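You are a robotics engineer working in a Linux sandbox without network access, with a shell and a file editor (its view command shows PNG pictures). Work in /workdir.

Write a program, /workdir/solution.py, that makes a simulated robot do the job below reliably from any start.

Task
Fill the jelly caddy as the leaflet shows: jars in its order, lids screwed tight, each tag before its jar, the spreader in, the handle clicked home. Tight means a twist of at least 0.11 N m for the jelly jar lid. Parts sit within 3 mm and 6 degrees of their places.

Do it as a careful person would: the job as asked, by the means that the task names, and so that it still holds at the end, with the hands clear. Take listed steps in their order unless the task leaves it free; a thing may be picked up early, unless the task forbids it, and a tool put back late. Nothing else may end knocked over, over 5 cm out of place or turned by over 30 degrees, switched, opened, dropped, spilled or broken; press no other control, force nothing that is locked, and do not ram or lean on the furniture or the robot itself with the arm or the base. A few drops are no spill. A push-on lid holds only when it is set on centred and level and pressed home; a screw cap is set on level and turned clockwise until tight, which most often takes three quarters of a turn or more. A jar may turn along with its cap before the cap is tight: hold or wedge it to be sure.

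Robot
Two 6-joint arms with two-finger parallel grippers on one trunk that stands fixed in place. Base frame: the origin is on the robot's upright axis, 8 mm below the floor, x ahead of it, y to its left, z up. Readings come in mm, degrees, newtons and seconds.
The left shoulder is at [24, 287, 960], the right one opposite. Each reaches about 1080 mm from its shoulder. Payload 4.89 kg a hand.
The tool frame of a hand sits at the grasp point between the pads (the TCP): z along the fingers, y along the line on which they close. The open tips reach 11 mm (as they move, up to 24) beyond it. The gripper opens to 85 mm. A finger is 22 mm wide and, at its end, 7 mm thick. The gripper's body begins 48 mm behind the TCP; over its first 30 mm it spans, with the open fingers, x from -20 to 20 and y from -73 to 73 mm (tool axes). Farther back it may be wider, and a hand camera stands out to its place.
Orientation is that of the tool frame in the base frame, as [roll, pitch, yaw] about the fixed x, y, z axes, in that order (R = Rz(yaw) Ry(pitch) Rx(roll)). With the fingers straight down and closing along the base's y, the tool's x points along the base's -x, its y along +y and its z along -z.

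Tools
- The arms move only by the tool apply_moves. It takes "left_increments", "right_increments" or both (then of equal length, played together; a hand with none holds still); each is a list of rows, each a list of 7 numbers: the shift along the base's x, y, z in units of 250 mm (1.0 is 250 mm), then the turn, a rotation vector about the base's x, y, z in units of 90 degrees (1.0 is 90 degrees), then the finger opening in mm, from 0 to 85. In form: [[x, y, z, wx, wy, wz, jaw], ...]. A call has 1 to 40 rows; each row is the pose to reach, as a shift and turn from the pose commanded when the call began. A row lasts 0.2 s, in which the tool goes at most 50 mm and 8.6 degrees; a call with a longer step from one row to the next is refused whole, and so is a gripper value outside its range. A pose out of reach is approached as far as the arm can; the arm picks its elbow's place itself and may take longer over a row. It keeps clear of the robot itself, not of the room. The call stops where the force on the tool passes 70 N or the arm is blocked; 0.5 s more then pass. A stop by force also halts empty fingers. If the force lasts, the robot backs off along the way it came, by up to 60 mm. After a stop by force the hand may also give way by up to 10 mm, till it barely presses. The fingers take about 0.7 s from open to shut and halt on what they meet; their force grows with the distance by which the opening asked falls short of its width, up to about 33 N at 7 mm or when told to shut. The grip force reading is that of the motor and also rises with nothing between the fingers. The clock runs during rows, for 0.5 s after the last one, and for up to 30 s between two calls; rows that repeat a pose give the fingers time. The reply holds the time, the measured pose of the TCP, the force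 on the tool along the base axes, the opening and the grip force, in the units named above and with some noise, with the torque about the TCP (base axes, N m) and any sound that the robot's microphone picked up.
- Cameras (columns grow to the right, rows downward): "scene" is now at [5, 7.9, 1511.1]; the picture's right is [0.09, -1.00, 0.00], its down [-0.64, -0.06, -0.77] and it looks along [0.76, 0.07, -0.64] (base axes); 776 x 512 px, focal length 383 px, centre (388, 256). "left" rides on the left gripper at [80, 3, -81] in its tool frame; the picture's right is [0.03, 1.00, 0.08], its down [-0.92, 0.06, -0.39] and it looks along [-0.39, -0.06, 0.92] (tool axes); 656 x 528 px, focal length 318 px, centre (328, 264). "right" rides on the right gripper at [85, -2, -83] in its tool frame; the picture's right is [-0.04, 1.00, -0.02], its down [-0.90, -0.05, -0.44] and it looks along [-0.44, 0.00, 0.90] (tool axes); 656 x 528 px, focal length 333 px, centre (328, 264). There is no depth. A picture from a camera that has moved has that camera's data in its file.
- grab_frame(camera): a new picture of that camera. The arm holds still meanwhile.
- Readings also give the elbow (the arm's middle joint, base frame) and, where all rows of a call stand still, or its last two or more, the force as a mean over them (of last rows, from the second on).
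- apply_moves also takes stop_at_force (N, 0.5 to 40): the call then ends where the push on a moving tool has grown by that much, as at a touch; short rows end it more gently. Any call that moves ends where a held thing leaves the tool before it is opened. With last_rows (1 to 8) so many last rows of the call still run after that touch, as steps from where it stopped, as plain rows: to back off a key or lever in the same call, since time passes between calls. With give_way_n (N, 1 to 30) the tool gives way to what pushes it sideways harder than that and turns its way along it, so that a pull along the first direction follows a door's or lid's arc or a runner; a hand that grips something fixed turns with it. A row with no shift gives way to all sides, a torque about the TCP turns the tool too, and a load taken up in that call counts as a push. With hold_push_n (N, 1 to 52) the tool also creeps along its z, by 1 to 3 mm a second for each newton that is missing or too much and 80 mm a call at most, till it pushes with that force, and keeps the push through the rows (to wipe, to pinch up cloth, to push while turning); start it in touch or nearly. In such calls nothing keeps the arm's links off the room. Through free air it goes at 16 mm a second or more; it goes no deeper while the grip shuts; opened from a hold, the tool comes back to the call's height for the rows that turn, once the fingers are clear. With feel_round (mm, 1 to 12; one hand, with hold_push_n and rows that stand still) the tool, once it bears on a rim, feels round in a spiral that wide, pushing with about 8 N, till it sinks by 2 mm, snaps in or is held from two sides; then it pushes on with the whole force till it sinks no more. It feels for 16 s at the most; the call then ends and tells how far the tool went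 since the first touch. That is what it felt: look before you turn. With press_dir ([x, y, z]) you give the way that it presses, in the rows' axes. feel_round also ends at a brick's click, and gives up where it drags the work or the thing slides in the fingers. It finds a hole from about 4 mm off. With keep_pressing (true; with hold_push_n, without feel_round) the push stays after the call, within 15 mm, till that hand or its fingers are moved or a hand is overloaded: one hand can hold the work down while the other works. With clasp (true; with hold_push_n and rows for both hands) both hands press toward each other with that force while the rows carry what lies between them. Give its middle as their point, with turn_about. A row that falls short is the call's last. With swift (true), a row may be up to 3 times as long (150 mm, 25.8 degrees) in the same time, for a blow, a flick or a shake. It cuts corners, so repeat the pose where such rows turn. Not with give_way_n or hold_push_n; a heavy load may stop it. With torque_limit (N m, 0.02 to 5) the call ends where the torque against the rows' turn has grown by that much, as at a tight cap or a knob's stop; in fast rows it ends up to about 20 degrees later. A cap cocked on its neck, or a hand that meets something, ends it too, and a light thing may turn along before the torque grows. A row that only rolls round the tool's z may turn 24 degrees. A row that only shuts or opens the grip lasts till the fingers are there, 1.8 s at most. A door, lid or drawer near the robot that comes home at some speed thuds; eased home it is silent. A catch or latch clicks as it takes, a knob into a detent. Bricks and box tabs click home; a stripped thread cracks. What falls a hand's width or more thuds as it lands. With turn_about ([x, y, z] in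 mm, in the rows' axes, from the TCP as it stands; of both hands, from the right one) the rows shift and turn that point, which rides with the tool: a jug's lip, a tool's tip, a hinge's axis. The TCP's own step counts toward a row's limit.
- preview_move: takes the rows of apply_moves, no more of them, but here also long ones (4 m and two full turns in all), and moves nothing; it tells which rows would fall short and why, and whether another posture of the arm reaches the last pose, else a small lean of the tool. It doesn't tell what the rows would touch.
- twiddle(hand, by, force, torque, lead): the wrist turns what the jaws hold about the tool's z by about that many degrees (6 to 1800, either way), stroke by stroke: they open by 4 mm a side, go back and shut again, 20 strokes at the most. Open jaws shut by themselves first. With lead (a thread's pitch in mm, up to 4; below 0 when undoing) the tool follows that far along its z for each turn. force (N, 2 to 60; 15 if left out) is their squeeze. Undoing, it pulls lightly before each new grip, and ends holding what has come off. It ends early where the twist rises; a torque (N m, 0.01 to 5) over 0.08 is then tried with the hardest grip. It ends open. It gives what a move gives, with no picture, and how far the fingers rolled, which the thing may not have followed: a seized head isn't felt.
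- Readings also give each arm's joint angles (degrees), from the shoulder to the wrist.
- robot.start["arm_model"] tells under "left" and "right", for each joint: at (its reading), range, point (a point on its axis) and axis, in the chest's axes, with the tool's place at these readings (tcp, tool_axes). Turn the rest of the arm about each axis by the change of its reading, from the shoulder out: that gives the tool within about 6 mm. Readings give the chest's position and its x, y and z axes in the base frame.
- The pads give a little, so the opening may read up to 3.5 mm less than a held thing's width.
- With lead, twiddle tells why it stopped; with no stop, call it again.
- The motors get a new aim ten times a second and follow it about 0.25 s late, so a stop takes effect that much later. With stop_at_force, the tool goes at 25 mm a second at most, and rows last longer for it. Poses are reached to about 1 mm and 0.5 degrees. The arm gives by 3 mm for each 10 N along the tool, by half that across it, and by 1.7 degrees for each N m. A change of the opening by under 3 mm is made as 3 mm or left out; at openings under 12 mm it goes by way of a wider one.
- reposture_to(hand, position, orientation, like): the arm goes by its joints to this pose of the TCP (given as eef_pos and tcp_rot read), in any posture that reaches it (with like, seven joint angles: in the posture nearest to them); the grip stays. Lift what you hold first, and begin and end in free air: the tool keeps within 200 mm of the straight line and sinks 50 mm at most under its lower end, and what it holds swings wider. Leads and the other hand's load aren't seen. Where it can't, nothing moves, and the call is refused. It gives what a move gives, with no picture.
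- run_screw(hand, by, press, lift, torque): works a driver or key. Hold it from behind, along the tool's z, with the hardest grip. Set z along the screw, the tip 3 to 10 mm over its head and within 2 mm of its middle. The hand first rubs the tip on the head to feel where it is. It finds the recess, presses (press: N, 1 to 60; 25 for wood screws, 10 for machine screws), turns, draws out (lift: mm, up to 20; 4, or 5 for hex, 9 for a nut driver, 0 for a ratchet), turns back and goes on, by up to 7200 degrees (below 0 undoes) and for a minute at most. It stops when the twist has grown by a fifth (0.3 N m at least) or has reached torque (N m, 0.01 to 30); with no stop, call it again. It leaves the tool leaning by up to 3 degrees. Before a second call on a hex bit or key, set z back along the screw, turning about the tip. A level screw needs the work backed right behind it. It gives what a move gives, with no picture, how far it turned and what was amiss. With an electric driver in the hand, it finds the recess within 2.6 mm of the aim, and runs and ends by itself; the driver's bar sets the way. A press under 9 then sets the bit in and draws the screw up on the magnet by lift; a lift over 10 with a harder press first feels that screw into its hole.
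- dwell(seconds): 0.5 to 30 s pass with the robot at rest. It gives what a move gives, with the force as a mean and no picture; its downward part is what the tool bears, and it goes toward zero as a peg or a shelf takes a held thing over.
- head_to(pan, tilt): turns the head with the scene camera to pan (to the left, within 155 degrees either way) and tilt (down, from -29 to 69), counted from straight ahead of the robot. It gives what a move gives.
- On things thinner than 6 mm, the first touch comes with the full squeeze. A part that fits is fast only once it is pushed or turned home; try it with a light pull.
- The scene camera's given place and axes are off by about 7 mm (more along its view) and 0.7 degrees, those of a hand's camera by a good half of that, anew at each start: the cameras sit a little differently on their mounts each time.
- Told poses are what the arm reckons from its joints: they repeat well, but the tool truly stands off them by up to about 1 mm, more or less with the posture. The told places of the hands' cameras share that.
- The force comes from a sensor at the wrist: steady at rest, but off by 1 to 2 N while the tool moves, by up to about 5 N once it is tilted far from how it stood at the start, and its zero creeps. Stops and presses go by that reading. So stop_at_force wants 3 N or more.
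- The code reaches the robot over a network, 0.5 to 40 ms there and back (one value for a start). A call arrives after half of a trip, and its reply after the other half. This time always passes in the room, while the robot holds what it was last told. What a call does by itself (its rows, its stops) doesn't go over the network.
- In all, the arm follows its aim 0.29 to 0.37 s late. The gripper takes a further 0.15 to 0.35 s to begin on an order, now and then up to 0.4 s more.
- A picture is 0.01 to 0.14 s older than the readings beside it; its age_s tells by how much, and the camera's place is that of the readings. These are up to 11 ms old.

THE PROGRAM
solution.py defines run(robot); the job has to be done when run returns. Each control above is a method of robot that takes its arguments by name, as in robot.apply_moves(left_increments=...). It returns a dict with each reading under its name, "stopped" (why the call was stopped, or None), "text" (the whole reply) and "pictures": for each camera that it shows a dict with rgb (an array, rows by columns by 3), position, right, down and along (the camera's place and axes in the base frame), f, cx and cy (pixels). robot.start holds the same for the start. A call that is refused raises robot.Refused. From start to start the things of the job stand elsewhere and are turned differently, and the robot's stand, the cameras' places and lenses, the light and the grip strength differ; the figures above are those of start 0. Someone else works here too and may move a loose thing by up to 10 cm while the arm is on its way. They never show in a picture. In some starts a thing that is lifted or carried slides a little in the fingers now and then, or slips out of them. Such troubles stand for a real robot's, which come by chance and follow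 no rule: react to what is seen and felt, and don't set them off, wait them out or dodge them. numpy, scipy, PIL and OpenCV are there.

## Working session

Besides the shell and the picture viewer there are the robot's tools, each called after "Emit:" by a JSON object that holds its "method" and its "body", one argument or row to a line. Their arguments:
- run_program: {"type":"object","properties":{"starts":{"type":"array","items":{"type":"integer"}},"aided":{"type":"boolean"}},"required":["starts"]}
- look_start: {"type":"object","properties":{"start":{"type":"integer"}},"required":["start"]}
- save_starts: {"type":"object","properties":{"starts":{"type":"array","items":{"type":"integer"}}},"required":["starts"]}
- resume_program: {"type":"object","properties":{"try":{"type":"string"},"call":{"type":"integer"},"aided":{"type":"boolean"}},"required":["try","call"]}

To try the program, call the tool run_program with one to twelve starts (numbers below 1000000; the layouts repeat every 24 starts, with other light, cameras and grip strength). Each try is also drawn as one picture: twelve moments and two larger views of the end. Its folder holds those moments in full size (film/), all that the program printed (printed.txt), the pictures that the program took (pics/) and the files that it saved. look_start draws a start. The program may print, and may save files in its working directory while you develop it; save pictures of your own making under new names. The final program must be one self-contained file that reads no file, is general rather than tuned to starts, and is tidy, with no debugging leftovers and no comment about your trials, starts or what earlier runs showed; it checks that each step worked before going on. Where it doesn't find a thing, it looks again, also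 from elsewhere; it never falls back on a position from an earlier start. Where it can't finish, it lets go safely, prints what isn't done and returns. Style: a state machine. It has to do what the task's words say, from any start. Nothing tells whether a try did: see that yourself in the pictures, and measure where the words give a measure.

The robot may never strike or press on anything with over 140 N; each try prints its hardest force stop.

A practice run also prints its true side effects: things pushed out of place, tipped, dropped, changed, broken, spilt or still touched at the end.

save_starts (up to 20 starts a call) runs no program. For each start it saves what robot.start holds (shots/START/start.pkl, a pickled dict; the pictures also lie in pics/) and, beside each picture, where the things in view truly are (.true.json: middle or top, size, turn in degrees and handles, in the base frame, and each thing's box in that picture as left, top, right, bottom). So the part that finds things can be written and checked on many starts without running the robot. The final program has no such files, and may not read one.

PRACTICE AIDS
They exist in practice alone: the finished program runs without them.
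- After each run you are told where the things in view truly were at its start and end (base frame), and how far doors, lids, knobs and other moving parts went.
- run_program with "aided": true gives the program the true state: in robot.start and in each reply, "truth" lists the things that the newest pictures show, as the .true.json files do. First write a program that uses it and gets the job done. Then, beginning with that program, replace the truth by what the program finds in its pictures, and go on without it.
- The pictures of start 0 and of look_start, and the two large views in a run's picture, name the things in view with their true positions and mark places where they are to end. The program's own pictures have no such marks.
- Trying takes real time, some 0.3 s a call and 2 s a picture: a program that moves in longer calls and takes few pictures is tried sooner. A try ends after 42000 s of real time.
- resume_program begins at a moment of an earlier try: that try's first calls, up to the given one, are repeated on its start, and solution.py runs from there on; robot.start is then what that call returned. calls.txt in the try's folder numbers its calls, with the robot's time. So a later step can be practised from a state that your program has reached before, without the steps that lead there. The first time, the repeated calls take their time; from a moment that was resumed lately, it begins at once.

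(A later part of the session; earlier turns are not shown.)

Emit:
{"method": "run_program", "body": {
  "starts": [24,1,2,3,28,5,6,7,8,9,10,11],
  "aided": true
}}

```text
start 24: the program ran to its end; ended at 98 s after 49 calls; force stops 0; side effects: none; picture: runs/008_start24/film.png
truly, at the start (base frame, mm): jelly caddy middle [821.0, 6.0, 744.0], turned -91.0 degrees; grape jelly jar middle [709.0, 123.0, 763.0], turned 5.0 degrees; grape tag middle [737.0, -280.0, 756.0], turned -79.0 degrees; cherry jelly jar middle [666.0, 62.0, 763.0], turned -179.0 degrees; cherry tag middle [685.0, -233.0, 756.0], turned -79.0 degrees; peach jelly jar middle [859.0, 255.0, 763.0], turned -69.0 degrees; peach tag middle [727.0, -225.0, 756.0], turned -79.0 degrees; lemon jelly jar middle [826.0, 487.0, 763.0], turned -63.0 degrees; lemon tag middle [696.0, -288.0, 756.0], turned 101.0 degrees; mint jelly jar middle [1008.0, 474.0, 763.0], turned 77.0 degrees; mint tag middle [707.0, -343.0, 756.0], turned -79.0 degrees; wooden spreader middle [748.0, -335.0, 782.0], turned 101.0 degrees; jelly jar lid middle [838.0, -236.0, 739.0], turned 167.0 degrees; jelly jar lid middle [679.0, -125.0, 739.0], turned -109.0 degrees; jelly jar lid middle [848.0, -429.0, 739.0], turned -15.0 degrees; jelly jar lid middle [746.0, 441.0, 739.0], turned 54.0 degrees
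truly, at the end (base frame, mm): jelly caddy middle [821.0, 6.0, 744.0], turned -91.0 degrees; grape jelly jar middle [709.0, 123.0, 763.0], turned 5.0 degrees; grape tag middle [737.0, -280.0, 756.0], turned -79.0 degrees; cherry jelly jar middle [666.0, 62.0, 763.0], turned -179.0 degrees; cherry tag middle [685.0, -233.0, 756.0], turned -79.0 degrees; peach jelly jar middle [859.0, 255.0, 763.0], turned -69.0 degrees; peach tag middle [727.0, -225.0, 756.0], turned -79.0 degrees; lemon jelly jar middle [826.0, 487.0, 763.0], turned -63.0 degrees; lemon tag middle [696.0, -288.0, 756.0], turned 101.0 degrees; mint jelly jar middle [1008.0, 474.0, 763.0], turned 77.0 degrees; mint tag middle [707.0, -343.0, 756.0], turned -79.0 degrees; wooden spreader middle [748.0, -335.0, 782.0], turned 101.0 degrees; jelly jar lid middle [838.0, -236.0, 739.0], turned 167.0 degrees; jelly jar lid middle [679.0, -125.0, 739.0], turned -109.0 degrees; jelly jar lid middle [848.0, -429.0, 739.0], turned -15.0 degrees; jelly jar lid middle [746.0, 441.0, 739.0], turned 54.0 degrees

start 1: the program ran to its end; ended at 98 s after 49 calls; force stops 0; side effects: none; picture: runs/008_start1/film.png
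truly, at the start (base frame, mm): jelly caddy middle [668.0, 60.0, 729.0], turned -81.0 degrees; grape jelly jar middle [820.0, 28.0, 750.0], turned 73.0 degrees; grape tag middle [832.0, -243.0, 742.0], turned -98.0 degrees; cherry jelly jar middle [772.0, 380.0, 750.0], turned 36.0 degrees; cherry tag middle [780.0, -296.0, 742.0], turned 82.0 degrees; peach jelly jar middle [960.0, 460.0, 750.0], turned 75.0 degrees; peach tag middle [788.0, -237.0, 742.0], turned 82.0 degrees; lemon jelly jar middle [832.0, 261.0, 750.0], turned -7.0 degrees; lemon tag middle [824.0, -302.0, 742.0], turned 82.0 degrees; mint jelly jar middle [942.0, 299.0, 750.0], turned -119.0 degrees; mint tag middle [772.0, -354.0, 742.0], turned -98.0 degrees; wooden spreader middle [816.0, -360.0, 769.0], turned 82.0 degrees; jelly jar lid middle [693.0, -287.0, 724.0], turned -173.0 degrees; jelly jar lid middle [981.0, -125.0, 724.0], turned -125.0 degrees; jelly jar lid middle [915.0, -378.0, 724.0], turned -34.0 degrees; jelly jar lid middle [773.0, 508.0, 724.0], turned -40.0 degrees
truly, at the end (base frame, mm): jelly caddy middle [668.0, 60.0, 729.0], turned -81.0 degrees; grape jelly jar middle [820.0, 28.0, 750.0], turned 73.0 degrees; grape tag middle [832.0, -243.0, 742.0], turned -98.0 degrees; cherry jelly jar middle [772.0, 380.0, 750.0], turned 36.0 degrees; cherry tag middle [780.0, -296.0, 742.0], turned 82.0 degrees; peach jelly jar middle [960.0, 460.0, 750.0], turned 75.0 degrees; peach tag middle [788.0, -237.0, 742.0], turned 82.0 degrees; lemon jelly jar middle [832.0, 261.0, 750.0], turned -7.0 degrees; lemon tag middle [824.0, -302.0, 742.0], turned 82.0 degrees; mint jelly jar middle [942.0, 299.0, 750.0], turned -119.0 degrees; mint tag middle [772.0, -354.0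, 742.0], turned -98.0 degrees; wooden spreader middle [816.0, -360.0, 769.0], turned 82.0 degrees; jelly jar lid middle [693.0, -287.0, 724.0], turned -173.0 degrees; jelly jar lid middle [981.0, -125.0, 724.0], turned -125.0 degrees; jelly jar lid middle [915.0, -378.0, 724.0], turned -34.0 degrees; jelly jar lid middle [773.0, 508.0, 724.0], turned -40.0 degrees

start 2: the program ran to its end; ended at 98 s after 49 calls; force stops 0; side effects: none; picture: runs/008_start2/film.png
truly, at the start (base frame, mm): jelly caddy middle [805.0, 126.0, 731.0], turned -81.0 degrees; grape jelly jar middle [563.0, 358.0, 752.0], turned -164.0 degrees; grape tag middle [704.0, -267.0, 744.0], turned 141.0 degrees; cherry jelly jar middle [677.0, 123.0, 752.0], turned 98.0 degrees; cherry tag middle [778.0, -270.0, 744.0], turned 141.0 degrees; peach jelly jar middle [587.0, 550.0, 752.0], turned 161.0 degrees; peach tag middle [796.0, -342.0, 744.0], turned 141.0 degrees; lemon jelly jar middle [906.0, 394.0, 752.0], turned 122.0 degrees; lemon tag middle [750.0, -304.0, 744.0], turned 141.0 degrees; mint jelly jar middle [678.0, 426.0, 752.0], turned -31.0 degrees; mint tag middle [732.0, -233.0, 744.0], turned 141.0 degrees; wooden spreader middle [824.0, -308.0, 772.0], turned 141.0 degrees; jelly jar lid middle [1006.0, -219.0, 726.0], turned 117.0 degrees; jelly jar lid middle [729.0, -109.0, 726.0], turned 113.0 degrees; jelly jar lid middle [677.0, -143.0, 726.0], turned 126.0 degrees; jelly jar lid middle [595.0, 255.0, 726.0], turned 74.0 degrees
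truly, at the end (base frame, mm): jelly caddy middle [805.0, 126.0, 731.0], turned -81.0 degrees; grape jelly jar middle [563.0, 358.0, 752.0], turned -164.0 degrees; grape tag middle [704.0, -267.0, 744.0], turned 141.0 degrees; cherry jelly jar middle [677.0, 123.0, 752.0], turned 98.0 degrees; cherry tag middle [778.0, -270.0, 744.0], turned 141.0 degrees; peach jelly jar middle [587.0, 550.0, 752.0], turned 161.0 degrees; peach tag middle [796.0, -342.0, 744.0], turned 141.0 degrees; lemon jelly jar middle [906.0, 394.0, 752.0], turned 122.0 degrees; lemon tag middle [750.0, -304.0, 744.0], turned 141.0 degrees; mint jelly jar middle [678.0, 426.0, 752.0], turned -31.0 degrees; mint tag middle [732.0, -233.0, 744.0], turned 141.0 degrees; wooden spreader middle [824.0, -308.0, 772.0], turned 141.0 degrees; jelly jar lid middle [1006.0, -219.0, 726.0], turned 117.0 degrees; jelly jar lid middle [729.0, -109.0, 726.0], turned 113.0 degrees; jelly jar lid middle [677.0, -143.0, 726.0], turned 126.0 degrees; jelly jar lid middle [595.0, 255.0, 726.0], turned 74.0 degrees

start 3: the program ran to its end; ended at 101 s after 49 calls; force stops 0; side effects: none; picture: runs/008_start3/film.png
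truly, at the start (base frame, mm): jelly caddy middle [743.0, -144.0, 730.0], turned -94.0 degrees; grape jelly jar middle [1030.0, 146.0, 750.0], turned -158.0 degrees; grape tag middle [724.0, -479.0, 742.0], turned -87.0 degrees; cherry jelly jar middle [712.0, 107.0, 750.0], turned 78.0 degrees; cherry tag middle [721.0, -423.0, 742.0], turned -87.0 degrees; peach jelly jar middle [848.0, 112.0, 750.0], turned 40.0 degrees; peach tag middle [685.0, -537.0, 742.0], turned 93.0 degrees; lemon jelly jar middle [713.0, 208.0, 750.0], turned -155.0 degrees; lemon tag middle [682.0, -481.0, 742.0], turned 93.0 degrees; mint jelly jar middle [919.0, 279.0, 750.0], turned -47.0 degrees; mint tag middle [679.0, -425.0, 742.0], turned 93.0 degrees; wooden spreader middle [727.0, -535.0, 769.0], turned 93.0 degrees; jelly jar lid middle [944.0, -394.0, 726.0], turned 94.0 degrees; jelly jar lid middle [878.0, -450.0, 726.0], turned 148.0 degrees; jelly jar lid middle [1008.0, -146.0, 726.0], turned -70.0 degrees; jelly jar lid middle [976.0, 36.0, 726.0], turned 79.0 degrees
truly, at the end (base frame, mm): jelly caddy middle [743.0, -144.0, 730.0], turned -94.0 degrees; grape jelly jar middle [1030.0, 146.0, 750.0], turned -158.0 degrees; grape tag middle [724.0, -479.0, 742.0], turned -87.0 degrees; cherry jelly jar middle [712.0, 107.0, 750.0], turned 78.0 degrees; cherry tag middle [721.0, -423.0, 742.0], turned -87.0 degrees; peach jelly jar middle [848.0, 112.0, 750.0], turned 40.0 degrees; peach tag middle [685.0, -537.0, 742.0], turned 93.0 degrees; lemon jelly jar middle [713.0, 208.0, 750.0], turned -155.0 degrees; lemon tag middle [682.0, -481.0, 742.0], turned 93.0 degrees; mint jelly jar middle [919.0, 279.0, 750.0], turned -47.0 degrees; mint tag middle [679.0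, -425.0, 742.0], turned 93.0 degrees; wooden spreader middle [727.0, -535.0, 769.0], turned 93.0 degrees; jelly jar lid middle [771.0, -633.0, 726.0], turned 51.0 degrees; jelly jar lid middle [944.0, -394.0, 726.0], turned 94.0 degrees; jelly jar lid middle [878.0, -450.0, 726.0], turned 148.0 degrees; jelly jar lid middle [1008.0, -146.0, 726.0], turned -70.0 degrees

start 28: the program ran to its end; ended at 99 s after 49 calls; force stops 0; side effects: none; picture: runs/008_start28/film.png
truly, at the start (base frame, mm): jelly caddy middle [777.0, -9.0, 741.0], turned 82.0 degrees; grape jelly jar middle [688.0, 356.0, 761.0], turned -167.0 degrees; grape tag middle [770.0, -431.0, 753.0], turned 110.0 degrees; cherry jelly jar middle [780.0, 261.0, 761.0], turned -77.0 degrees; cherry tag middle [749.0, -375.0, 753.0], turned -70.0 degrees; peach jelly jar middle [832.0, 352.0, 761.0], turned 74.0 degrees; peach tag middle [728.0, -319.0, 753.0], turned 110.0 degrees; lemon jelly jar middle [666.0, 168.0, 761.0], turned 37.0 degrees; lemon tag middle [791.0, -359.0, 753.0], turned -70.0 degrees; mint jelly jar middle [658.0, -48.0, 761.0], turned 49.0 degrees; mint tag middle [770.0, -304.0, 753.0], turned 110.0 degrees; wooden spreader middle [812.0, -415.0, 781.0], turned 110.0 degrees; jelly jar lid middle [662.0, -240.0, 736.0], turned 30.0 degrees; jelly jar lid middle [878.0, -367.0, 736.0], turned -110.0 degrees; jelly jar lid middle [980.0, -251.0, 736.0], turned 126.0 degrees; jelly jar lid middle [955.0, 267.0, 736.0], turned -56.0 degrees
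truly, at the end (base frame, mm): jelly caddy middle [777.0, -9.0, 741.0], turned 82.0 degrees; grape jelly jar middle [688.0, 356.0, 761.0], turned -167.0 degrees; grape tag middle [770.0, -431.0, 753.0], turned 110.0 degrees; cherry jelly jar middle [780.0, 261.0, 761.0], turned -77.0 degrees; cherry tag middle [749.0, -375.0, 753.0], turned -70.0 degrees; peach jelly jar middle [832.0, 352.0, 761.0], turned 74.0 degrees; peach tag middle [728.0, -319.0, 753.0], turned 110.0 degrees; lemon jelly jar middle [666.0, 168.0, 761.0], turned 37.0 degrees; lemon tag middle [791.0, -359.0, 753.0], turned -70.0 degrees; mint jelly jar middle [658.0, -48.0, 761.0], turned 49.0 degrees; mint tag middle [770.0, -304.0, 753.0], turned 110.0 degrees; wooden spreader middle [812.0, -415.0, 781.0], turned 110.0 degrees; jelly jar lid middle [662.0, -240.0, 736.0], turned 30.0 degrees; jelly jar lid middle [878.0, -367.0, 736.0], turned -110.0 degrees; jelly jar lid middle [980.0, -251.0, 736.0], turned 126.0 degrees; jelly jar lid middle [955.0, 267.0, 736.0], turned -56.0 degrees

start 5: the program ran to its end; ended at 96 s after 49 calls; force stops 0; side effects: none; picture: runs/008_start5/film.png
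truly, at the start (base frame, mm): jelly caddy middle [815.0, -27.0, 741.0], turned -92.0 degrees; grape jelly jar middle [731.0, 291.0, 761.0], turned -47.0 degrees; grape tag middle [734.0, -313.0, 753.0], turned -77.0 degrees; cherry jelly jar middle [691.0, 14.0, 761.0], turned 99.0 degrees; cherry tag middle [747.0, -371.0, 753.0], turned -77.0 degrees; peach jelly jar middle [872.0, 291.0, 761.0], turned -2.0 degrees; peach tag middle [790.0, -361.0, 753.0], turned -77.0 degrees; lemon jelly jar middle [686.0, 132.0, 761.0], turned -7.0 degrees; lemon tag middle [760.0, -428.0, 753.0], turned -77.0 degrees; mint jelly jar middle [656.0, 250.0, 761.0], turned 3.0 degrees; mint tag middle [777.0, -303.0, 753.0], turned 103.0 degrees; wooden spreader middle [804.0, -418.0, 781.0], turned 103.0 degrees; jelly jar lid middle [704.0, -104.0, 736.0], turned -18.0 degrees; jelly jar lid middle [1017.0, -131.0, 736.0], turned 60.0 degrees; jelly jar lid middle [944.0, -301.0, 736.0], turned 21.0 degrees; jelly jar lid middle [793.0, 421.0, 736.0], turned 73.0 degrees
truly, at the end (base frame, mm): jelly caddy middle [815.0, -27.0, 741.0], turned -92.0 degrees; grape jelly jar middle [731.0, 291.0, 761.0], turned -47.0 degrees; grape tag middle [734.0, -313.0, 753.0], turned -77.0 degrees; cherry jelly jar middle [691.0, 14.0, 761.0], turned 99.0 degrees; cherry tag middle [747.0, -371.0, 753.0], turned -77.0 degrees; peach jelly jar middle [872.0, 291.0, 761.0], turned -2.0 degrees; peach tag middle [790.0, -361.0, 753.0], turned -77.0 degrees; lemon jelly jar middle [686.0, 132.0, 761.0], turned -7.0 degrees; lemon tag middle [760.0, -428.0, 753.0], turned -77.0 degrees; mint jelly jar middle [656.0, 250.0, 761.0], turned 3.0 degrees; mint tag middle [777.0, -303.0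, 753.0], turned 103.0 degrees; wooden spreader middle [804.0, -418.0, 781.0], turned 103.0 degrees; jelly jar lid middle [704.0, -104.0, 736.0], turned -18.0 degrees; jelly jar lid middle [1017.0, -131.0, 736.0], turned 60.0 degrees; jelly jar lid middle [944.0, -301.0, 736.0], turned 21.0 degrees; jelly jar lid middle [793.0, 421.0, 736.0], turned 73.0 degrees

start 6: the program ran to its end; ended at 99 s after 49 calls; force stops 0; side effects: none; picture: runs/008_start6/film.png
truly, at the start (base frame, mm): jelly caddy middle [700.0, 5.0, 727.0], turned -92.0 degrees; grape jelly jar middle [585.0, 178.0, 748.0], turned 39.0 degrees; grape tag middle [529.0, -370.0, 740.0], turned -81.0 degrees; cherry jelly jar middle [714.0, 243.0, 748.0], turned 80.0 degrees; cherry tag middle [564.0, -304.0, 740.0], turned 99.0 degrees; peach jelly jar middle [783.0, 281.0, 748.0], turned -27.0 degrees; peach tag middle [520.0, -311.0, 740.0], turned 99.0 degrees; lemon jelly jar middle [670.0, 439.0, 748.0], turned -121.0 degrees; lemon tag middle [574.0, -363.0, 740.0], turned -81.0 degrees; mint jelly jar middle [911.0, 340.0, 748.0], turned 131.0 degrees; mint tag middle [539.0, -429.0, 740.0], turned 99.0 degrees; wooden spreader middle [583.0, -422.0, 768.0], turned 99.0 degrees; jelly jar lid middle [724.0, -329.0, 722.0], turned -50.0 degrees; jelly jar lid middle [801.0, -433.0, 722.0], turned -62.0 degrees; jelly jar lid middle [563.0, 3.0, 722.0], turned 0.0 degrees; jelly jar lid middle [895.0, 79.0, 722.0], turned 115.0 degrees
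truly, at the end (base frame, mm): jelly caddy middle [700.0, 5.0, 727.0], turned -92.0 degrees; grape jelly jar middle [585.0, 178.0, 748.0], turned 39.0 degrees; grape tag middle [529.0, -370.0, 740.0], turned -81.0 degrees; cherry jelly jar middle [714.0, 243.0, 748.0], turned 80.0 degrees; cherry tag middle [564.0, -304.0, 740.0], turned 99.0 degrees; peach jelly jar middle [783.0, 281.0, 748.0], turned -27.0 degrees; peach tag middle [520.0, -311.0, 740.0], turned 99.0 degrees; lemon jelly jar middle [670.0, 439.0, 748.0], turned -121.0 degrees; lemon tag middle [574.0, -363.0, 740.0], turned -81.0 degrees; mint jelly jar middle [911.0, 340.0, 748.0], turned 131.0 degrees; mint tag middle [539.0, -429.0, 740.0], turned 99.0 degrees; wooden spreader middle [583.0, -422.0, 768.0], turned 99.0 degrees; jelly jar lid middle [724.0, -329.0, 722.0], turned -50.0 degrees; jelly jar lid middle [801.0, -433.0, 722.0], turned -62.0 degrees; jelly jar lid middle [563.0, 3.0, 722.0], turned 0.0 degrees; jelly jar lid middle [895.0, 79.0, 722.0], turned 115.0 degrees

start 7: the program ran to its end; ended at 98 s after 49 calls; force stops 0; side effects: none; picture: runs/008_start7/film.png
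truly, at the start (base frame, mm): jelly caddy middle [827.0, -114.0, 732.0], turned -94.0 degrees; grape jelly jar middle [1104.0, 187.0, 752.0], turned 178.0 degrees; grape tag middle [724.0, -549.0, 745.0], turned 90.0 degrees; cherry jelly jar middle [961.0, 157.0, 752.0], turned -62.0 degrees; cherry tag middle [769.0, -431.0, 745.0], turned 90.0 degrees; peach jelly jar middle [797.0, 328.0, 752.0], turned 158.0 degrees; peach tag middle [769.0, -490.0, 745.0], turned 90.0 degrees; lemon jelly jar middle [759.0, 182.0, 752.0], turned 36.0 degrees; lemon tag middle [724.0, -490.0, 745.0], turned 90.0 degrees; mint jelly jar middle [695.0, 17.0, 752.0], turned 64.0 degrees; mint tag middle [725.0, -431.0, 745.0], turned 90.0 degrees; wooden spreader middle [768.0, -549.0, 772.0], turned 90.0 degrees; jelly jar lid middle [972.0, -572.0, 727.0], turned -64.0 degrees; jelly jar lid middle [661.0, -226.0, 727.0], turned 31.0 degrees; jelly jar lid middle [654.0, -567.0, 727.0], turned -52.0 degrees; jelly jar lid middle [925.0, 208.0, 727.0], turned -83.0 degrees
truly, at the end (base frame, mm): jelly caddy middle [827.0, -114.0, 732.0], turned -94.0 degrees; grape jelly jar middle [1104.0, 187.0, 752.0], turned 178.0 degrees; grape tag middle [724.0, -549.0, 745.0], turned 90.0 degrees; cherry jelly jar middle [961.0, 157.0, 752.0], turned -62.0 degrees; cherry tag middle [769.0, -431.0, 745.0], turned 90.0 degrees; peach jelly jar middle [797.0, 328.0, 752.0], turned 158.0 degrees; peach tag middle [769.0, -490.0, 745.0], turned 90.0 degrees; lemon jelly jar middle [759.0, 182.0, 752.0], turned 36.0 degrees; lemon tag middle [724.0, -490.0, 745.0], turned 90.0 degrees; mint jelly jar middle [695.0, 17.0, 752.0], turned 64.0 degrees; mint tag middle [725.0, -431.0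, 745.0], turned 90.0 degrees; wooden spreader middle [768.0, -549.0, 772.0], turned 90.0 degrees; jelly jar lid middle [972.0, -572.0, 727.0], turned -64.0 degrees; jelly jar lid middle [661.0, -226.0, 727.0], turned 31.0 degrees; jelly jar lid middle [654.0, -567.0, 727.0], turned -52.0 degrees; jelly jar lid middle [925.0, 208.0, 727.0], turned -83.0 degrees

start 8: the program ran to its end; ended at 97 s after 49 calls; force stops 0; side effects: none; picture: runs/008_start8/film.png
truly, at the start (base frame, mm): jelly caddy middle [768.0, 23.0, 737.0], turned 95.0 degrees; grape jelly jar middle [746.0, 286.0, 757.0], turned -176.0 degrees; grape tag middle [726.0, -246.0, 749.0], turned -82.0 degrees; cherry jelly jar middle [835.0, 439.0, 757.0], turned -147.0 degrees; cherry tag middle [734.0, -302.0, 749.0], turned 98.0 degrees; peach jelly jar middle [725.0, 539.0, 757.0], turned -130.0 degrees; peach tag middle [767.0, -240.0, 749.0], turned 98.0 degrees; lemon jelly jar middle [651.0, 353.0, 757.0], turned 19.0 degrees; lemon tag middle [776.0, -296.0, 749.0], turned 98.0 degrees; mint jelly jar middle [605.0, 179.0, 757.0], turned 22.0 degrees; mint tag middle [742.0, -357.0, 749.0], turned -82.0 degrees; wooden spreader middle [784.0, -351.0, 776.0], turned 98.0 degrees; jelly jar lid middle [857.0, -245.0, 733.0], turned 63.0 degrees; jelly jar lid middle [648.0, -51.0, 733.0], turned 143.0 degrees; jelly jar lid middle [971.0, -117.0, 733.0], turned -14.0 degrees; jelly jar lid middle [855.0, 305.0, 733.0], turned 141.0 degrees
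truly, at the end (base frame, mm): jelly caddy middle [768.0, 23.0, 737.0], turned 95.0 degrees; grape jelly jar middle [746.0, 286.0, 757.0], turned -176.0 degrees; grape tag middle [726.0, -246.0, 749.0], turned -82.0 degrees; cherry jelly jar middle [835.0, 439.0, 757.0], turned -147.0 degrees; cherry tag middle [734.0, -302.0, 749.0], turned 98.0 degrees; peach jelly jar middle [725.0, 539.0, 757.0], turned -130.0 degrees; peach tag middle [767.0, -240.0, 749.0], turned 98.0 degrees; lemon jelly jar middle [651.0, 353.0, 757.0], turned 19.0 degrees; lemon tag middle [776.0, -296.0, 749.0], turned 98.0 degrees; mint jelly jar middle [605.0, 179.0, 757.0], turned 22.0 degrees; mint tag middle [742.0, -357.0, 749.0], turned -82.0 degrees; wooden spreader middle [784.0, -351.0, 776.0], turned 98.0 degrees; jelly jar lid middle [857.0, -245.0, 733.0], turned 63.0 degrees; jelly jar lid middle [648.0, -51.0, 733.0], turned 143.0 degrees; jelly jar lid middle [971.0, -117.0, 733.0], turned -14.0 degrees; jelly jar lid middle [855.0, 305.0, 733.0], turned 141.0 degrees

start 9: the program ran to its end; ended at 100 s after 49 calls; force stops 0; side effects: none; picture: runs/008_start9/film.png
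truly, at the start (base frame, mm): jelly caddy middle [659.0, -201.0, 730.0], turned -120.0 degrees; grape jelly jar middle [793.0, 155.0, 750.0], turned 25.0 degrees; grape tag middle [608.0, -474.0, 743.0], turned 82.0 degrees; cherry jelly jar middle [813.0, 53.0, 750.0], turned -3.0 degrees; cherry tag middle [557.0, -526.0, 743.0], turned 82.0 degrees; peach jelly jar middle [697.0, 101.0, 750.0], turned -168.0 degrees; peach tag middle [565.0, -468.0, 743.0], turned 82.0 degrees; lemon jelly jar middle [603.0, 10.0, 750.0], turned 110.0 degrees; lemon tag middle [601.0, -532.0, 743.0], turned 82.0 degrees; mint jelly jar middle [810.0, 306.0, 750.0], turned 64.0 degrees; mint tag middle [549.0, -584.0, 743.0], turned 82.0 degrees; wooden spreader middle [593.0, -590.0, 770.0], turned 82.0 degrees; jelly jar lid middle [870.0, -396.0, 725.0], turned -45.0 degrees; jelly jar lid middle [692.0, -522.0, 725.0], turned -149.0 degrees; jelly jar lid middle [850.0, -530.0, 725.0], turned -49.0 degrees; jelly jar lid middle [695.0, 220.0, 725.0], turned 28.0 degrees
truly, at the end (base frame, mm): jelly caddy middle [659.0, -201.0, 730.0], turned -120.0 degrees; grape jelly jar middle [793.0, 155.0, 750.0], turned 25.0 degrees; grape tag middle [608.0, -474.0, 743.0], turned 82.0 degrees; cherry jelly jar middle [813.0, 53.0, 750.0], turned -3.0 degrees; cherry tag middle [557.0, -526.0, 743.0], turned 82.0 degrees; peach jelly jar middle [697.0, 101.0, 750.0], turned -168.0 degrees; peach tag middle [565.0, -468.0, 743.0], turned 82.0 degrees; lemon jelly jar middle [603.0, 10.0, 750.0], turned 110.0 degrees; lemon tag middle [601.0, -532.0, 743.0], turned 82.0 degrees; mint jelly jar middle [810.0, 306.0, 750.0], turned 64.0 degrees; mint tag middle [549.0, -584.0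, 743.0], turned 82.0 degrees; wooden spreader middle [593.0, -590.0, 770.0], turned 82.0 degrees; jelly jar lid middle [870.0, -396.0, 725.0], turned -45.0 degrees; jelly jar lid middle [692.0, -522.0, 725.0], turned -149.0 degrees; jelly jar lid middle [850.0, -530.0, 725.0], turned -49.0 degrees; jelly jar lid middle [695.0, 220.0, 725.0], turned 28.0 degrees

start 10: the program ran to its end; ended at 99 s after 49 calls; force stops 0; side effects: none; picture: runs/008_start10/film.png
truly, at the start (base frame, mm): jelly caddy middle [668.0, -29.0, 731.0], turned 119.0 degrees; grape jelly jar middle [782.0, 402.0, 750.0], turned 103.0 degrees; grape tag middle [635.0, -327.0, 743.0], turned 110.0 degrees; cherry jelly jar middle [618.0, 267.0, 750.0], turned 21.0 degrees; cherry tag middle [654.0, -379.0, 743.0], turned -70.0 degrees; peach jelly jar middle [538.0, 322.0, 750.0], turned 8.0 degrees; peach tag middle [674.0, -312.0, 743.0], turned 110.0 degrees; lemon jelly jar middle [819.0, 106.0, 750.0], turned 37.0 degrees; lemon tag middle [655.0, -260.0, 743.0], turned 110.0 degrees; mint jelly jar middle [885.0, 252.0, 750.0], turned 164.0 degrees; mint tag middle [616.0, -274.0, 743.0], turned -70.0 degrees; wooden spreader middle [693.0, -364.0, 769.0], turned 110.0 degrees; jelly jar lid middle [742.0, -242.0, 726.0], turned 156.0 degrees; jelly jar lid middle [570.0, -468.0, 726.0], turned -135.0 degrees; jelly jar lid middle [554.0, -322.0, 726.0], turned 150.0 degrees; jelly jar lid middle [717.0, 273.0, 726.0], turned -73.0 degrees
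truly, at the end (base frame, mm): jelly caddy middle [668.0, -29.0, 731.0], turned 119.0 degrees; grape jelly jar middle [782.0, 402.0, 750.0], turned 103.0 degrees; grape tag middle [635.0, -327.0, 743.0], turned 110.0 degrees; cherry jelly jar middle [618.0, 267.0, 750.0], turned 21.0 degrees; cherry tag middle [654.0, -379.0, 743.0], turned -70.0 degrees; peach jelly jar middle [538.0, 322.0, 750.0], turned 8.0 degrees; peach tag middle [674.0, -312.0, 743.0], turned 110.0 degrees; lemon jelly jar middle [819.0, 106.0, 750.0], turned 37.0 degrees; lemon tag middle [655.0, -260.0, 743.0], turned 110.0 degrees; mint jelly jar middle [885.0, 252.0, 750.0], turned 164.0 degrees; mint tag middle [616.0, -274.0, 743.0], turned -70.0 degrees; wooden spreader middle [693.0, -364.0, 769.0], turned 110.0 degrees; jelly jar lid middle [742.0, -242.0, 726.0], turned 156.0 degrees; jelly jar lid middle [570.0, -468.0, 726.0], turned -135.0 degrees; jelly jar lid middle [554.0, -322.0, 726.0], turned 150.0 degrees; jelly jar lid middle [717.0, 273.0, 726.0], turned -73.0 degrees

start 11: the program ran to its end; ended at 100 s after 49 calls; force stops 0; side effects: none; picture: runs/008_start11/film.png
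truly, at the start (base frame, mm): jelly caddy middle [846.0, -81.0, 735.0], turned -97.0 degrees; grape jelly jar middle [731.0, 276.0, 755.0], turned 172.0 degrees; grape tag middle [707.0, -442.0, 747.0], turned 101.0 degrees; cherry jelly jar middle [967.0, 172.0, 755.0], turned 152.0 degrees; cherry tag middle [685.0, -329.0, 747.0], turned -79.0 degrees; peach jelly jar middle [870.0, 371.0, 755.0], turned -50.0 degrees; peach tag middle [727.0, -321.0, 747.0], turned -79.0 degrees; lemon jelly jar middle [682.0, 111.0, 755.0], turned 139.0 degrees; lemon tag middle [738.0, -377.0, 747.0], turned -79.0 degrees; mint jelly jar middle [694.0, 199.0, 755.0], turned 11.0 degrees; mint tag middle [696.0, -386.0, 747.0], turned -79.0 degrees; wooden spreader middle [749.0, -434.0, 774.0], turned 101.0 degrees; jelly jar lid middle [720.0, -84.0, 730.0], turned 180.0 degrees; jelly jar lid middle [625.0, -433.0, 730.0], turned 132.0 degrees; jelly jar lid middle [816.0, -381.0, 730.0], turned 118.0 degrees; jelly jar lid middle [801.0, 169.0, 730.0], turned 1.0 degrees
truly, at the end (base frame, mm): jelly caddy middle [846.0, -81.0, 735.0], turned -97.0 degrees; grape jelly jar middle [731.0, 276.0, 755.0], turned 172.0 degrees; grape tag middle [707.0, -442.0, 747.0], turned 101.0 degrees; cherry jelly jar middle [967.0, 172.0, 755.0], turned 152.0 degrees; cherry tag middle [685.0, -329.0, 747.0], turned -79.0 degrees; peach jelly jar middle [870.0, 371.0, 755.0], turned -50.0 degrees; peach tag middle [727.0, -321.0, 747.0], turned -79.0 degrees; lemon jelly jar middle [682.0, 111.0, 755.0], turned 139.0 degrees; lemon tag middle [738.0, -377.0, 747.0], turned -79.0 degrees; mint jelly jar middle [694.0, 199.0, 755.0], turned 11.0 degrees; mint tag middle [696.0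, -386.0, 747.0], turned -79.0 degrees; wooden spreader middle [749.0, -434.0, 774.0], turned 101.0 degrees; jelly jar lid middle [720.0, -84.0, 730.0], turned 180.0 degrees; jelly jar lid middle [625.0, -433.0, 730.0], turned 132.0 degrees; jelly jar lid middle [816.0, -381.0, 730.0], turned 118.0 degrees; jelly jar lid middle [801.0, 169.0, 730.0], turned 1.0 degrees
```

```bash
df -h /workdir | tail -1; du -sh /workdir/runs
```

```text
/dev/vda        252G  1.9G   80G   3% /
439M	/workdir/runs
```

```bash
cd /workdir && ls && wc -l src/*.py dev/*.py && cat src/10_geometry.py src/20_parts.py
```

```text
dev
pics
runs
shots
solution.py
src
start0
v
  140 src/10_geometry.py
  166 src/20_parts.py
  168 src/30_vision.py
  114 src/50_arm.py
   77 dev/base.py
    4 dev/build.py
   63 dev/cal0.py
   19 dev/exp.py
   15 dev/sheet.py
    7 dev/show.py
  588 dev/sol.py
   22 dev/spy.py
   23 dev/t1.py
   15 dev/t2.py
   21 dev/t3.py
   12 dev/t4.py
   39 dev/t5.py
   38 dev/tools.py
   12 dev/truth.py
 1543 total
"""Fill the jelly caddy as its leaflet shows: tags, jars, lids, spreader, handle.

Lengths are in mm, angles in degrees and poses are 4 x 4 matrices in the base frame.
"""
from dataclasses import dataclass
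from enum import Enum, auto
from functools import lru_cache
from itertools import product

import cv2
import numpy as np
from scipy.ndimage import gaussian_filter1d, maximum_filter1d
from scipy.optimize import least_squares
from scipy.spatial import ConvexHull
from scipy.spatial.transform import Rotation

UP = np.array([0.0, 0.0, 1.0])


class Trouble(Exception):
    """A step did not work."""


# ---------------------------------------------------------------- geometry

def shift(x=0.0, y=0.0, z=0.0):
    pose = np.eye(4)
    pose[:3, 3] = x, y, z
    return pose


def turn(x=0.0, y=0.0, z=0.0):
    pose = np.eye(4)
    pose[:3, :3] = cv2.Rodrigues(np.radians([x, y, z]))[0]
    return pose


def twist(step):
    return shift(*step[:3]) @ turn(*step[3:6])


def untwist(pose):
    return np.r_[pose[:3, 3], Rotation.from_matrix(pose[:3, :3]).as_rotvec(degrees=True)]


def inverse(pose):
    return np.linalg.inv(pose)


def carry(pose, points):
    return np.asarray(points, float) @ pose[:3, :3].T + pose[:3, 3]


def unit(vectors):
    return vectors / np.maximum(np.linalg.norm(vectors, axis=-1, keepdims=True), 1e-9)


def yaw_of(pose):
    return float(np.degrees(np.arctan2(pose[1, 0], pose[0, 0])))


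def lean_of(pose):
    return float(np.degrees(np.arccos(np.clip(pose[2, 2], -1, 1))))


def apart(a, b):
    """The distance and the angle between two poses."""
    step = untwist(inverse(a) @ b)
    return np.linalg.norm(step[:3]), np.linalg.norm(step[3:])


def rectangle(half_x, half_y, x=0.0, y=0.0):
    return np.array([[-1, -1], [1, -1], [1, 1], [-1, 1]]) * [half_x, half_y] + [x, y]


def polygon(radius, corners, x=0.0, y=0.0):
    angles = (np.arange(corners) + 0.5) * 2 * np.pi / corners
    return radius * np.c_[np.cos(angles), np.sin(angles)] + [x, y]


def at_height(outline, z):
    return np.c_[outline, np.full(len(outline), z)]


def spaced(a, b, gap):
    """Points along a line, about a gap apart and short of its ends."""
    count = max(1, round(np.linalg.norm(b - a) / gap))
    return a + (b - a) * ((np.arange(count) + 0.5) / count)[:, None]


class Solid:
    """A convex body, given by its corners."""

    def __init__(self, corners):
        self.corners = np.asarray(corners, float)
        self.hull = ConvexHull(self.corners)
        self.planes = np.unique(self.hull.equations.round(5) + 0.0, axis=0)

    def heights(self, points):
        return points @ self.planes[:, :3].T + self.planes[:, 3]

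    def distance(self, points):
        return self.heights(points).max(axis=1)

    def hides(self, points, eye, grow):
        """Which of the points the body, grown a little, hides from the eye."""
        near, far = self.heights(points) - grow, self.heights(eye) - grow
        cut = near / np.where(near == far, 1e-9, near - far)
        enters = np.where(near > far, cut, 0).max(axis=1)
        leaves = np.where(near < far, cut, 1).min(axis=1)
        return enters < leaves

    def edges(self):
        """Each edge's two ends and the normals of the faces that meet in it."""
        hull = self.hull
        for face, neighbours in enumerate(hull.neighbors):
            for k, other in enumerate(neighbours):
                first, second = hull.equations[[face, other], :3]
                if other > face and first @ second < 0.99999:
                    yield *self.corners[np.delete(hull.simplices[face], k)], first, second

    def skin(self, gap):
        """Points all over the surface, about a gap apart."""
        points = []
        for a, b, c in self.corners[self.hull.simplices]:
            count = int(np.linalg.norm([a - b, b - c, c - a], axis=1).max() / gap) + 2
            u, v = np.mgrid[0:1:count * 1j, 0:1:count * 1j].reshape(2, -1, 1)
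            points.append((a + u * (b - a) + v * (c - a))[(u + v)[:, 0] < 1.001])
        points = np.concatenate([self.corners, *points])
        return points[np.unique(np.round(points / gap), axis=0, return_index=True)[1]]


def prism(outline, low, high, axes="xyz"):
    """An outline drawn out from low to high; axes names its two axes and then the third."""
    corners = np.r_[at_height(outline, low), at_height(outline, high)]
    return Solid(corners[:, [axes.index(axis) for axis in "xyz"]])


def box(xs, ys, zs):
    return Solid(list(product(xs, ys, zs)))


# ---------------------------------------------------------------- the parts of the kit
# Sizes are nominal; the kit's own scale is measured on the caddy. Each part's origin is
# the middle of its foot.

FLAVOURS = ("grape", "cherry", "peach", "lemon", "mint")  # by rising hue, from violet on
PITCH = 65.0
CADDY_HALF, CADDY_TOP, CADDY_FLOOR = (186.4, 47.8), 21.0, 8.0
POCKET_Y, SLOT_Y, MORTISE_X, SPREADER_HOLE = 2.9, -38.2, 173.0, (97.5, 40.2)
HOLDER_HALF, HOLDER_TOP, HOLDER_FLOOR = (90.5, 40.5), 15.8, 6.0
HOLDER_SLOTS = [(x, y) for y in (-21.7, 21.7) for x in (-57.2, 0.0, 57.2)]
TAG_LENGTH, TAG_THICKNESS, TAG_TOP = 42.0, 4.9, 34.3
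JAR_FLATS, JAR_CORNERS, JAR_SHOULDER, JAR_TOP = 44.0, 50.8, 43.5, 61.0
NECK_RADIUS, JELLY_RADIUS, JELLY_TOP = 18.5, 15.5, 56.0
LID_RADIUS, LID_TOP = 20.6, 11.4
SPREADER_THICKNESS, SPREADER_TOP = 5.6, 87.2
BAR_RADIUS, BAR_HEIGHT, HANDLE_TOP = 8.5, 114.0, 129.5


def marking(outline, height, dark=False, facing=0):
    """Lines on a level face; with facing, only those that face toward (1) or from (-1) the eye."""
    ring = at_height(outline, height)
    lines = []
    for a, b in zip(ring, np.roll(ring, -1, axis=0)):
        normal = facing * np.cross(unit(b - a), UP) if facing else UP
        lines.append((a, b, normal, normal, True, dark))
    return lines


class Shape:
    """Convex solids and markings, with the edge points that a camera can see of them.

    Plain solids take up room but show no edge of their own.
    """

    def __init__(self, solids, markings=(), plain=(), gap=2.5):
        self.solids = [*solids, *plain]
        lines = [(*edge, edge[2] @ edge[3] < 0.7, False) for s in solids for edge in s.edges()]
        lines += [line for group in markings for line in group]
        rows = np.array([[*point, *unit(b - a), *first, *second, sharp, dark]
                         for a, b, first, second, sharp, dark in lines
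                         for point in spaced(a, b, gap)])
        self.points, self.tangents, self.first, self.second = np.split(rows[:, :12], 4, axis=1)
        self.sharp, self.dark = rows[:, 12] > 0, rows[:, 13] > 0
        self.corners = np.concatenate([solid.corners for solid in self.solids])
        self.middle = (self.corners.min(axis=0) + self.corners.max(axis=0)) / 2
        self.radius = np.linalg.norm(self.corners - self.middle, axis=1).max()
        self.skin = np.concatenate([solid.skin(6) for solid in self.solids])

    def shown(self, eye):
        """Which edge points show from an eye that is given in the shape's own frame."""
        sight = unit(eye - self.points)
        first, second = (sight * self.first).sum(axis=1), (sight * self.second).sum(axis=1)
        shown = (first * second < 0) | (self.sharp & (first > 0) & (second > 0))
        bodily = (self.first != self.second).any(axis=1)
        for solid in self.solids:
            shown[shown & bodily] = ~solid.hides(self.points[shown & bodily], eye, -0.05)
        return shown & (bodily | (sight[:, 2] > 0))


def caddy_shape():
    holes = [polygon(26.0, 6, PITCH * k, POCKET_Y) for k in range(-2, 3)]
    holes += [rectangle(21.3, 2.7, PITCH * k, SLOT_Y) for k in range(-2, 3)]
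    holes += [rectangle(6.0, 19.2, side * MORTISE_X) for side in (-1, 1)]
    holes += [rectangle(5.0, 3.1, *SPREADER_HOLE)]
    return Shape([], [marking(hole, CADDY_TOP, dark=True) for hole in holes],
                 [prism(rectangle(*CADDY_HALF), 0, CADDY_TOP)], gap=4)


def holder_shape():
    return Shape([prism(rectangle(*HOLDER_HALF), 0, HOLDER_TOP)], gap=4)


def tag_shape():
    return Shape([prism(rectangle(TAG_LENGTH / 2, TAG_THICKNESS / 2), 0, TAG_TOP)], gap=1.6)


def jar_shape():
    mouth = polygon(JELLY_RADIUS, 72)
    return Shape([prism(polygon(JAR_CORNERS / 2, 6), 1, JAR_SHOULDER)],
                 [marking(mouth, JAR_TOP, facing=1), marking(mouth, JELLY_TOP, facing=-1)],
                 [prism(polygon(NECK_RADIUS, 16), JAR_SHOULDER, JAR_TOP)])


def lid_shape():
    return Shape([prism(polygon(LID_RADIUS, 60), 0, LID_TOP)])


def mirrored(half):
    return np.r_[half, np.array(half)[::-1] * [-1, 1]]


def spreader_shape():
    half = SPREADER_THICKNESS / 2
    blade = mirrored([(4.7, 49), (10.4, 62), (11.2, 80), (8, 85.3), (3, SPREADER_TOP)])
    return Shape([prism(rectangle(4.7, half), 0, 49), prism(blade, -half, half, "xzy")], gap=1.8)


def handle_shape():
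    post = mirrored([(18.3, 0), (19.1, 13), (13.4, 117), (11.6, 123), (6.7, 128), (1, HANDLE_TOP)])
    solids = [prism(post, x - 5.5, x + 5.5, "yzx") for x in (-MORTISE_X, MORTISE_X)]
    bar = prism(polygon(BAR_RADIUS, 24, 0, BAR_HEIGHT), 5.5 - MORTISE_X, MORTISE_X - 5.5, "yzx")
    return Shape([*solids, bar], gap=4)


SHAPES = {"caddy": caddy_shape(), "holder": holder_shape(), "tag": tag_shape(),
          "jar": jar_shape(), "lid": lid_shape(), "spreader": spreader_shape(),
          "handle": handle_shape()}


@dataclass(eq=False)
class Thing:
    kind: str
    pose: np.ndarray
    scale: float = 1.0
    flavour: str = ""

    def __str__(self):
        return f"the {self.flavour} {self.kind}".replace("  ", " ")

    @property
    def shape(self):
        return SHAPES[self.kind]

    @property
    def middle(self):
        return self.outward(self.shape.middle)

    def outward(self, points):
        return carry(self.pose, np.asarray(points) * self.scale)

    def inward(self, points):
        return (points - self.pose[:3, 3]) @ self.pose[:3, :3] / self.scale

    def frame(self, x=0.0, y=0.0, z=0.0):
        """The pose of a spot on the thing, given in nominal sizes."""
        return self.pose @ shift(*(np.array([x, y, z]) * self.scale))

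    def at(self, pose):
        return Thing(self.kind, pose, self.scale, self.flavour)


# ---------------------------------------------------------------- the hand's own shape

def tip_length(opening):
    """How far the finger tips reach beyond the TCP."""
    return 10.8 + 0.945 * (np.sqrt(57.15 ** 2 - (opening / 2 - 4.9) ** 2) - 43.0)


@lru_cache(maxsize=None)
def finger_solids(opening):
    half, tip = opening / 2, tip_length(opening)
    elbow = -64 - 0.3 * opening
    solids = [prism(mirrored([(24, -48), (43, -82), (38, -100)]), -19, 19, "yzx")]
    for side in (-1, 1):
        link = np.array([(half + 2, tip - 41), (half + 31, tip - 44), (half + 34, tip - 50),
                         (70, elbow), (66, elbow - 8), (8, -84)]) * [side, 1]
        solids += [box((-11, 11), (side * half, side * (half + 7)), (tip - 8, tip)),
                   box((-11, 11), (side * half, side * (half + 13.5)), (tip - 43, tip - 6)),
                   prism(link, -18, 18, "yzx")]
    return solids


WRIST_SOLIDS = [prism(polygon(43, 8), -300, -96), box((30, 103), (-19, 19), (-128, -80)),
                box((-56, -30), (-19, 19), (-124, -84))]
```

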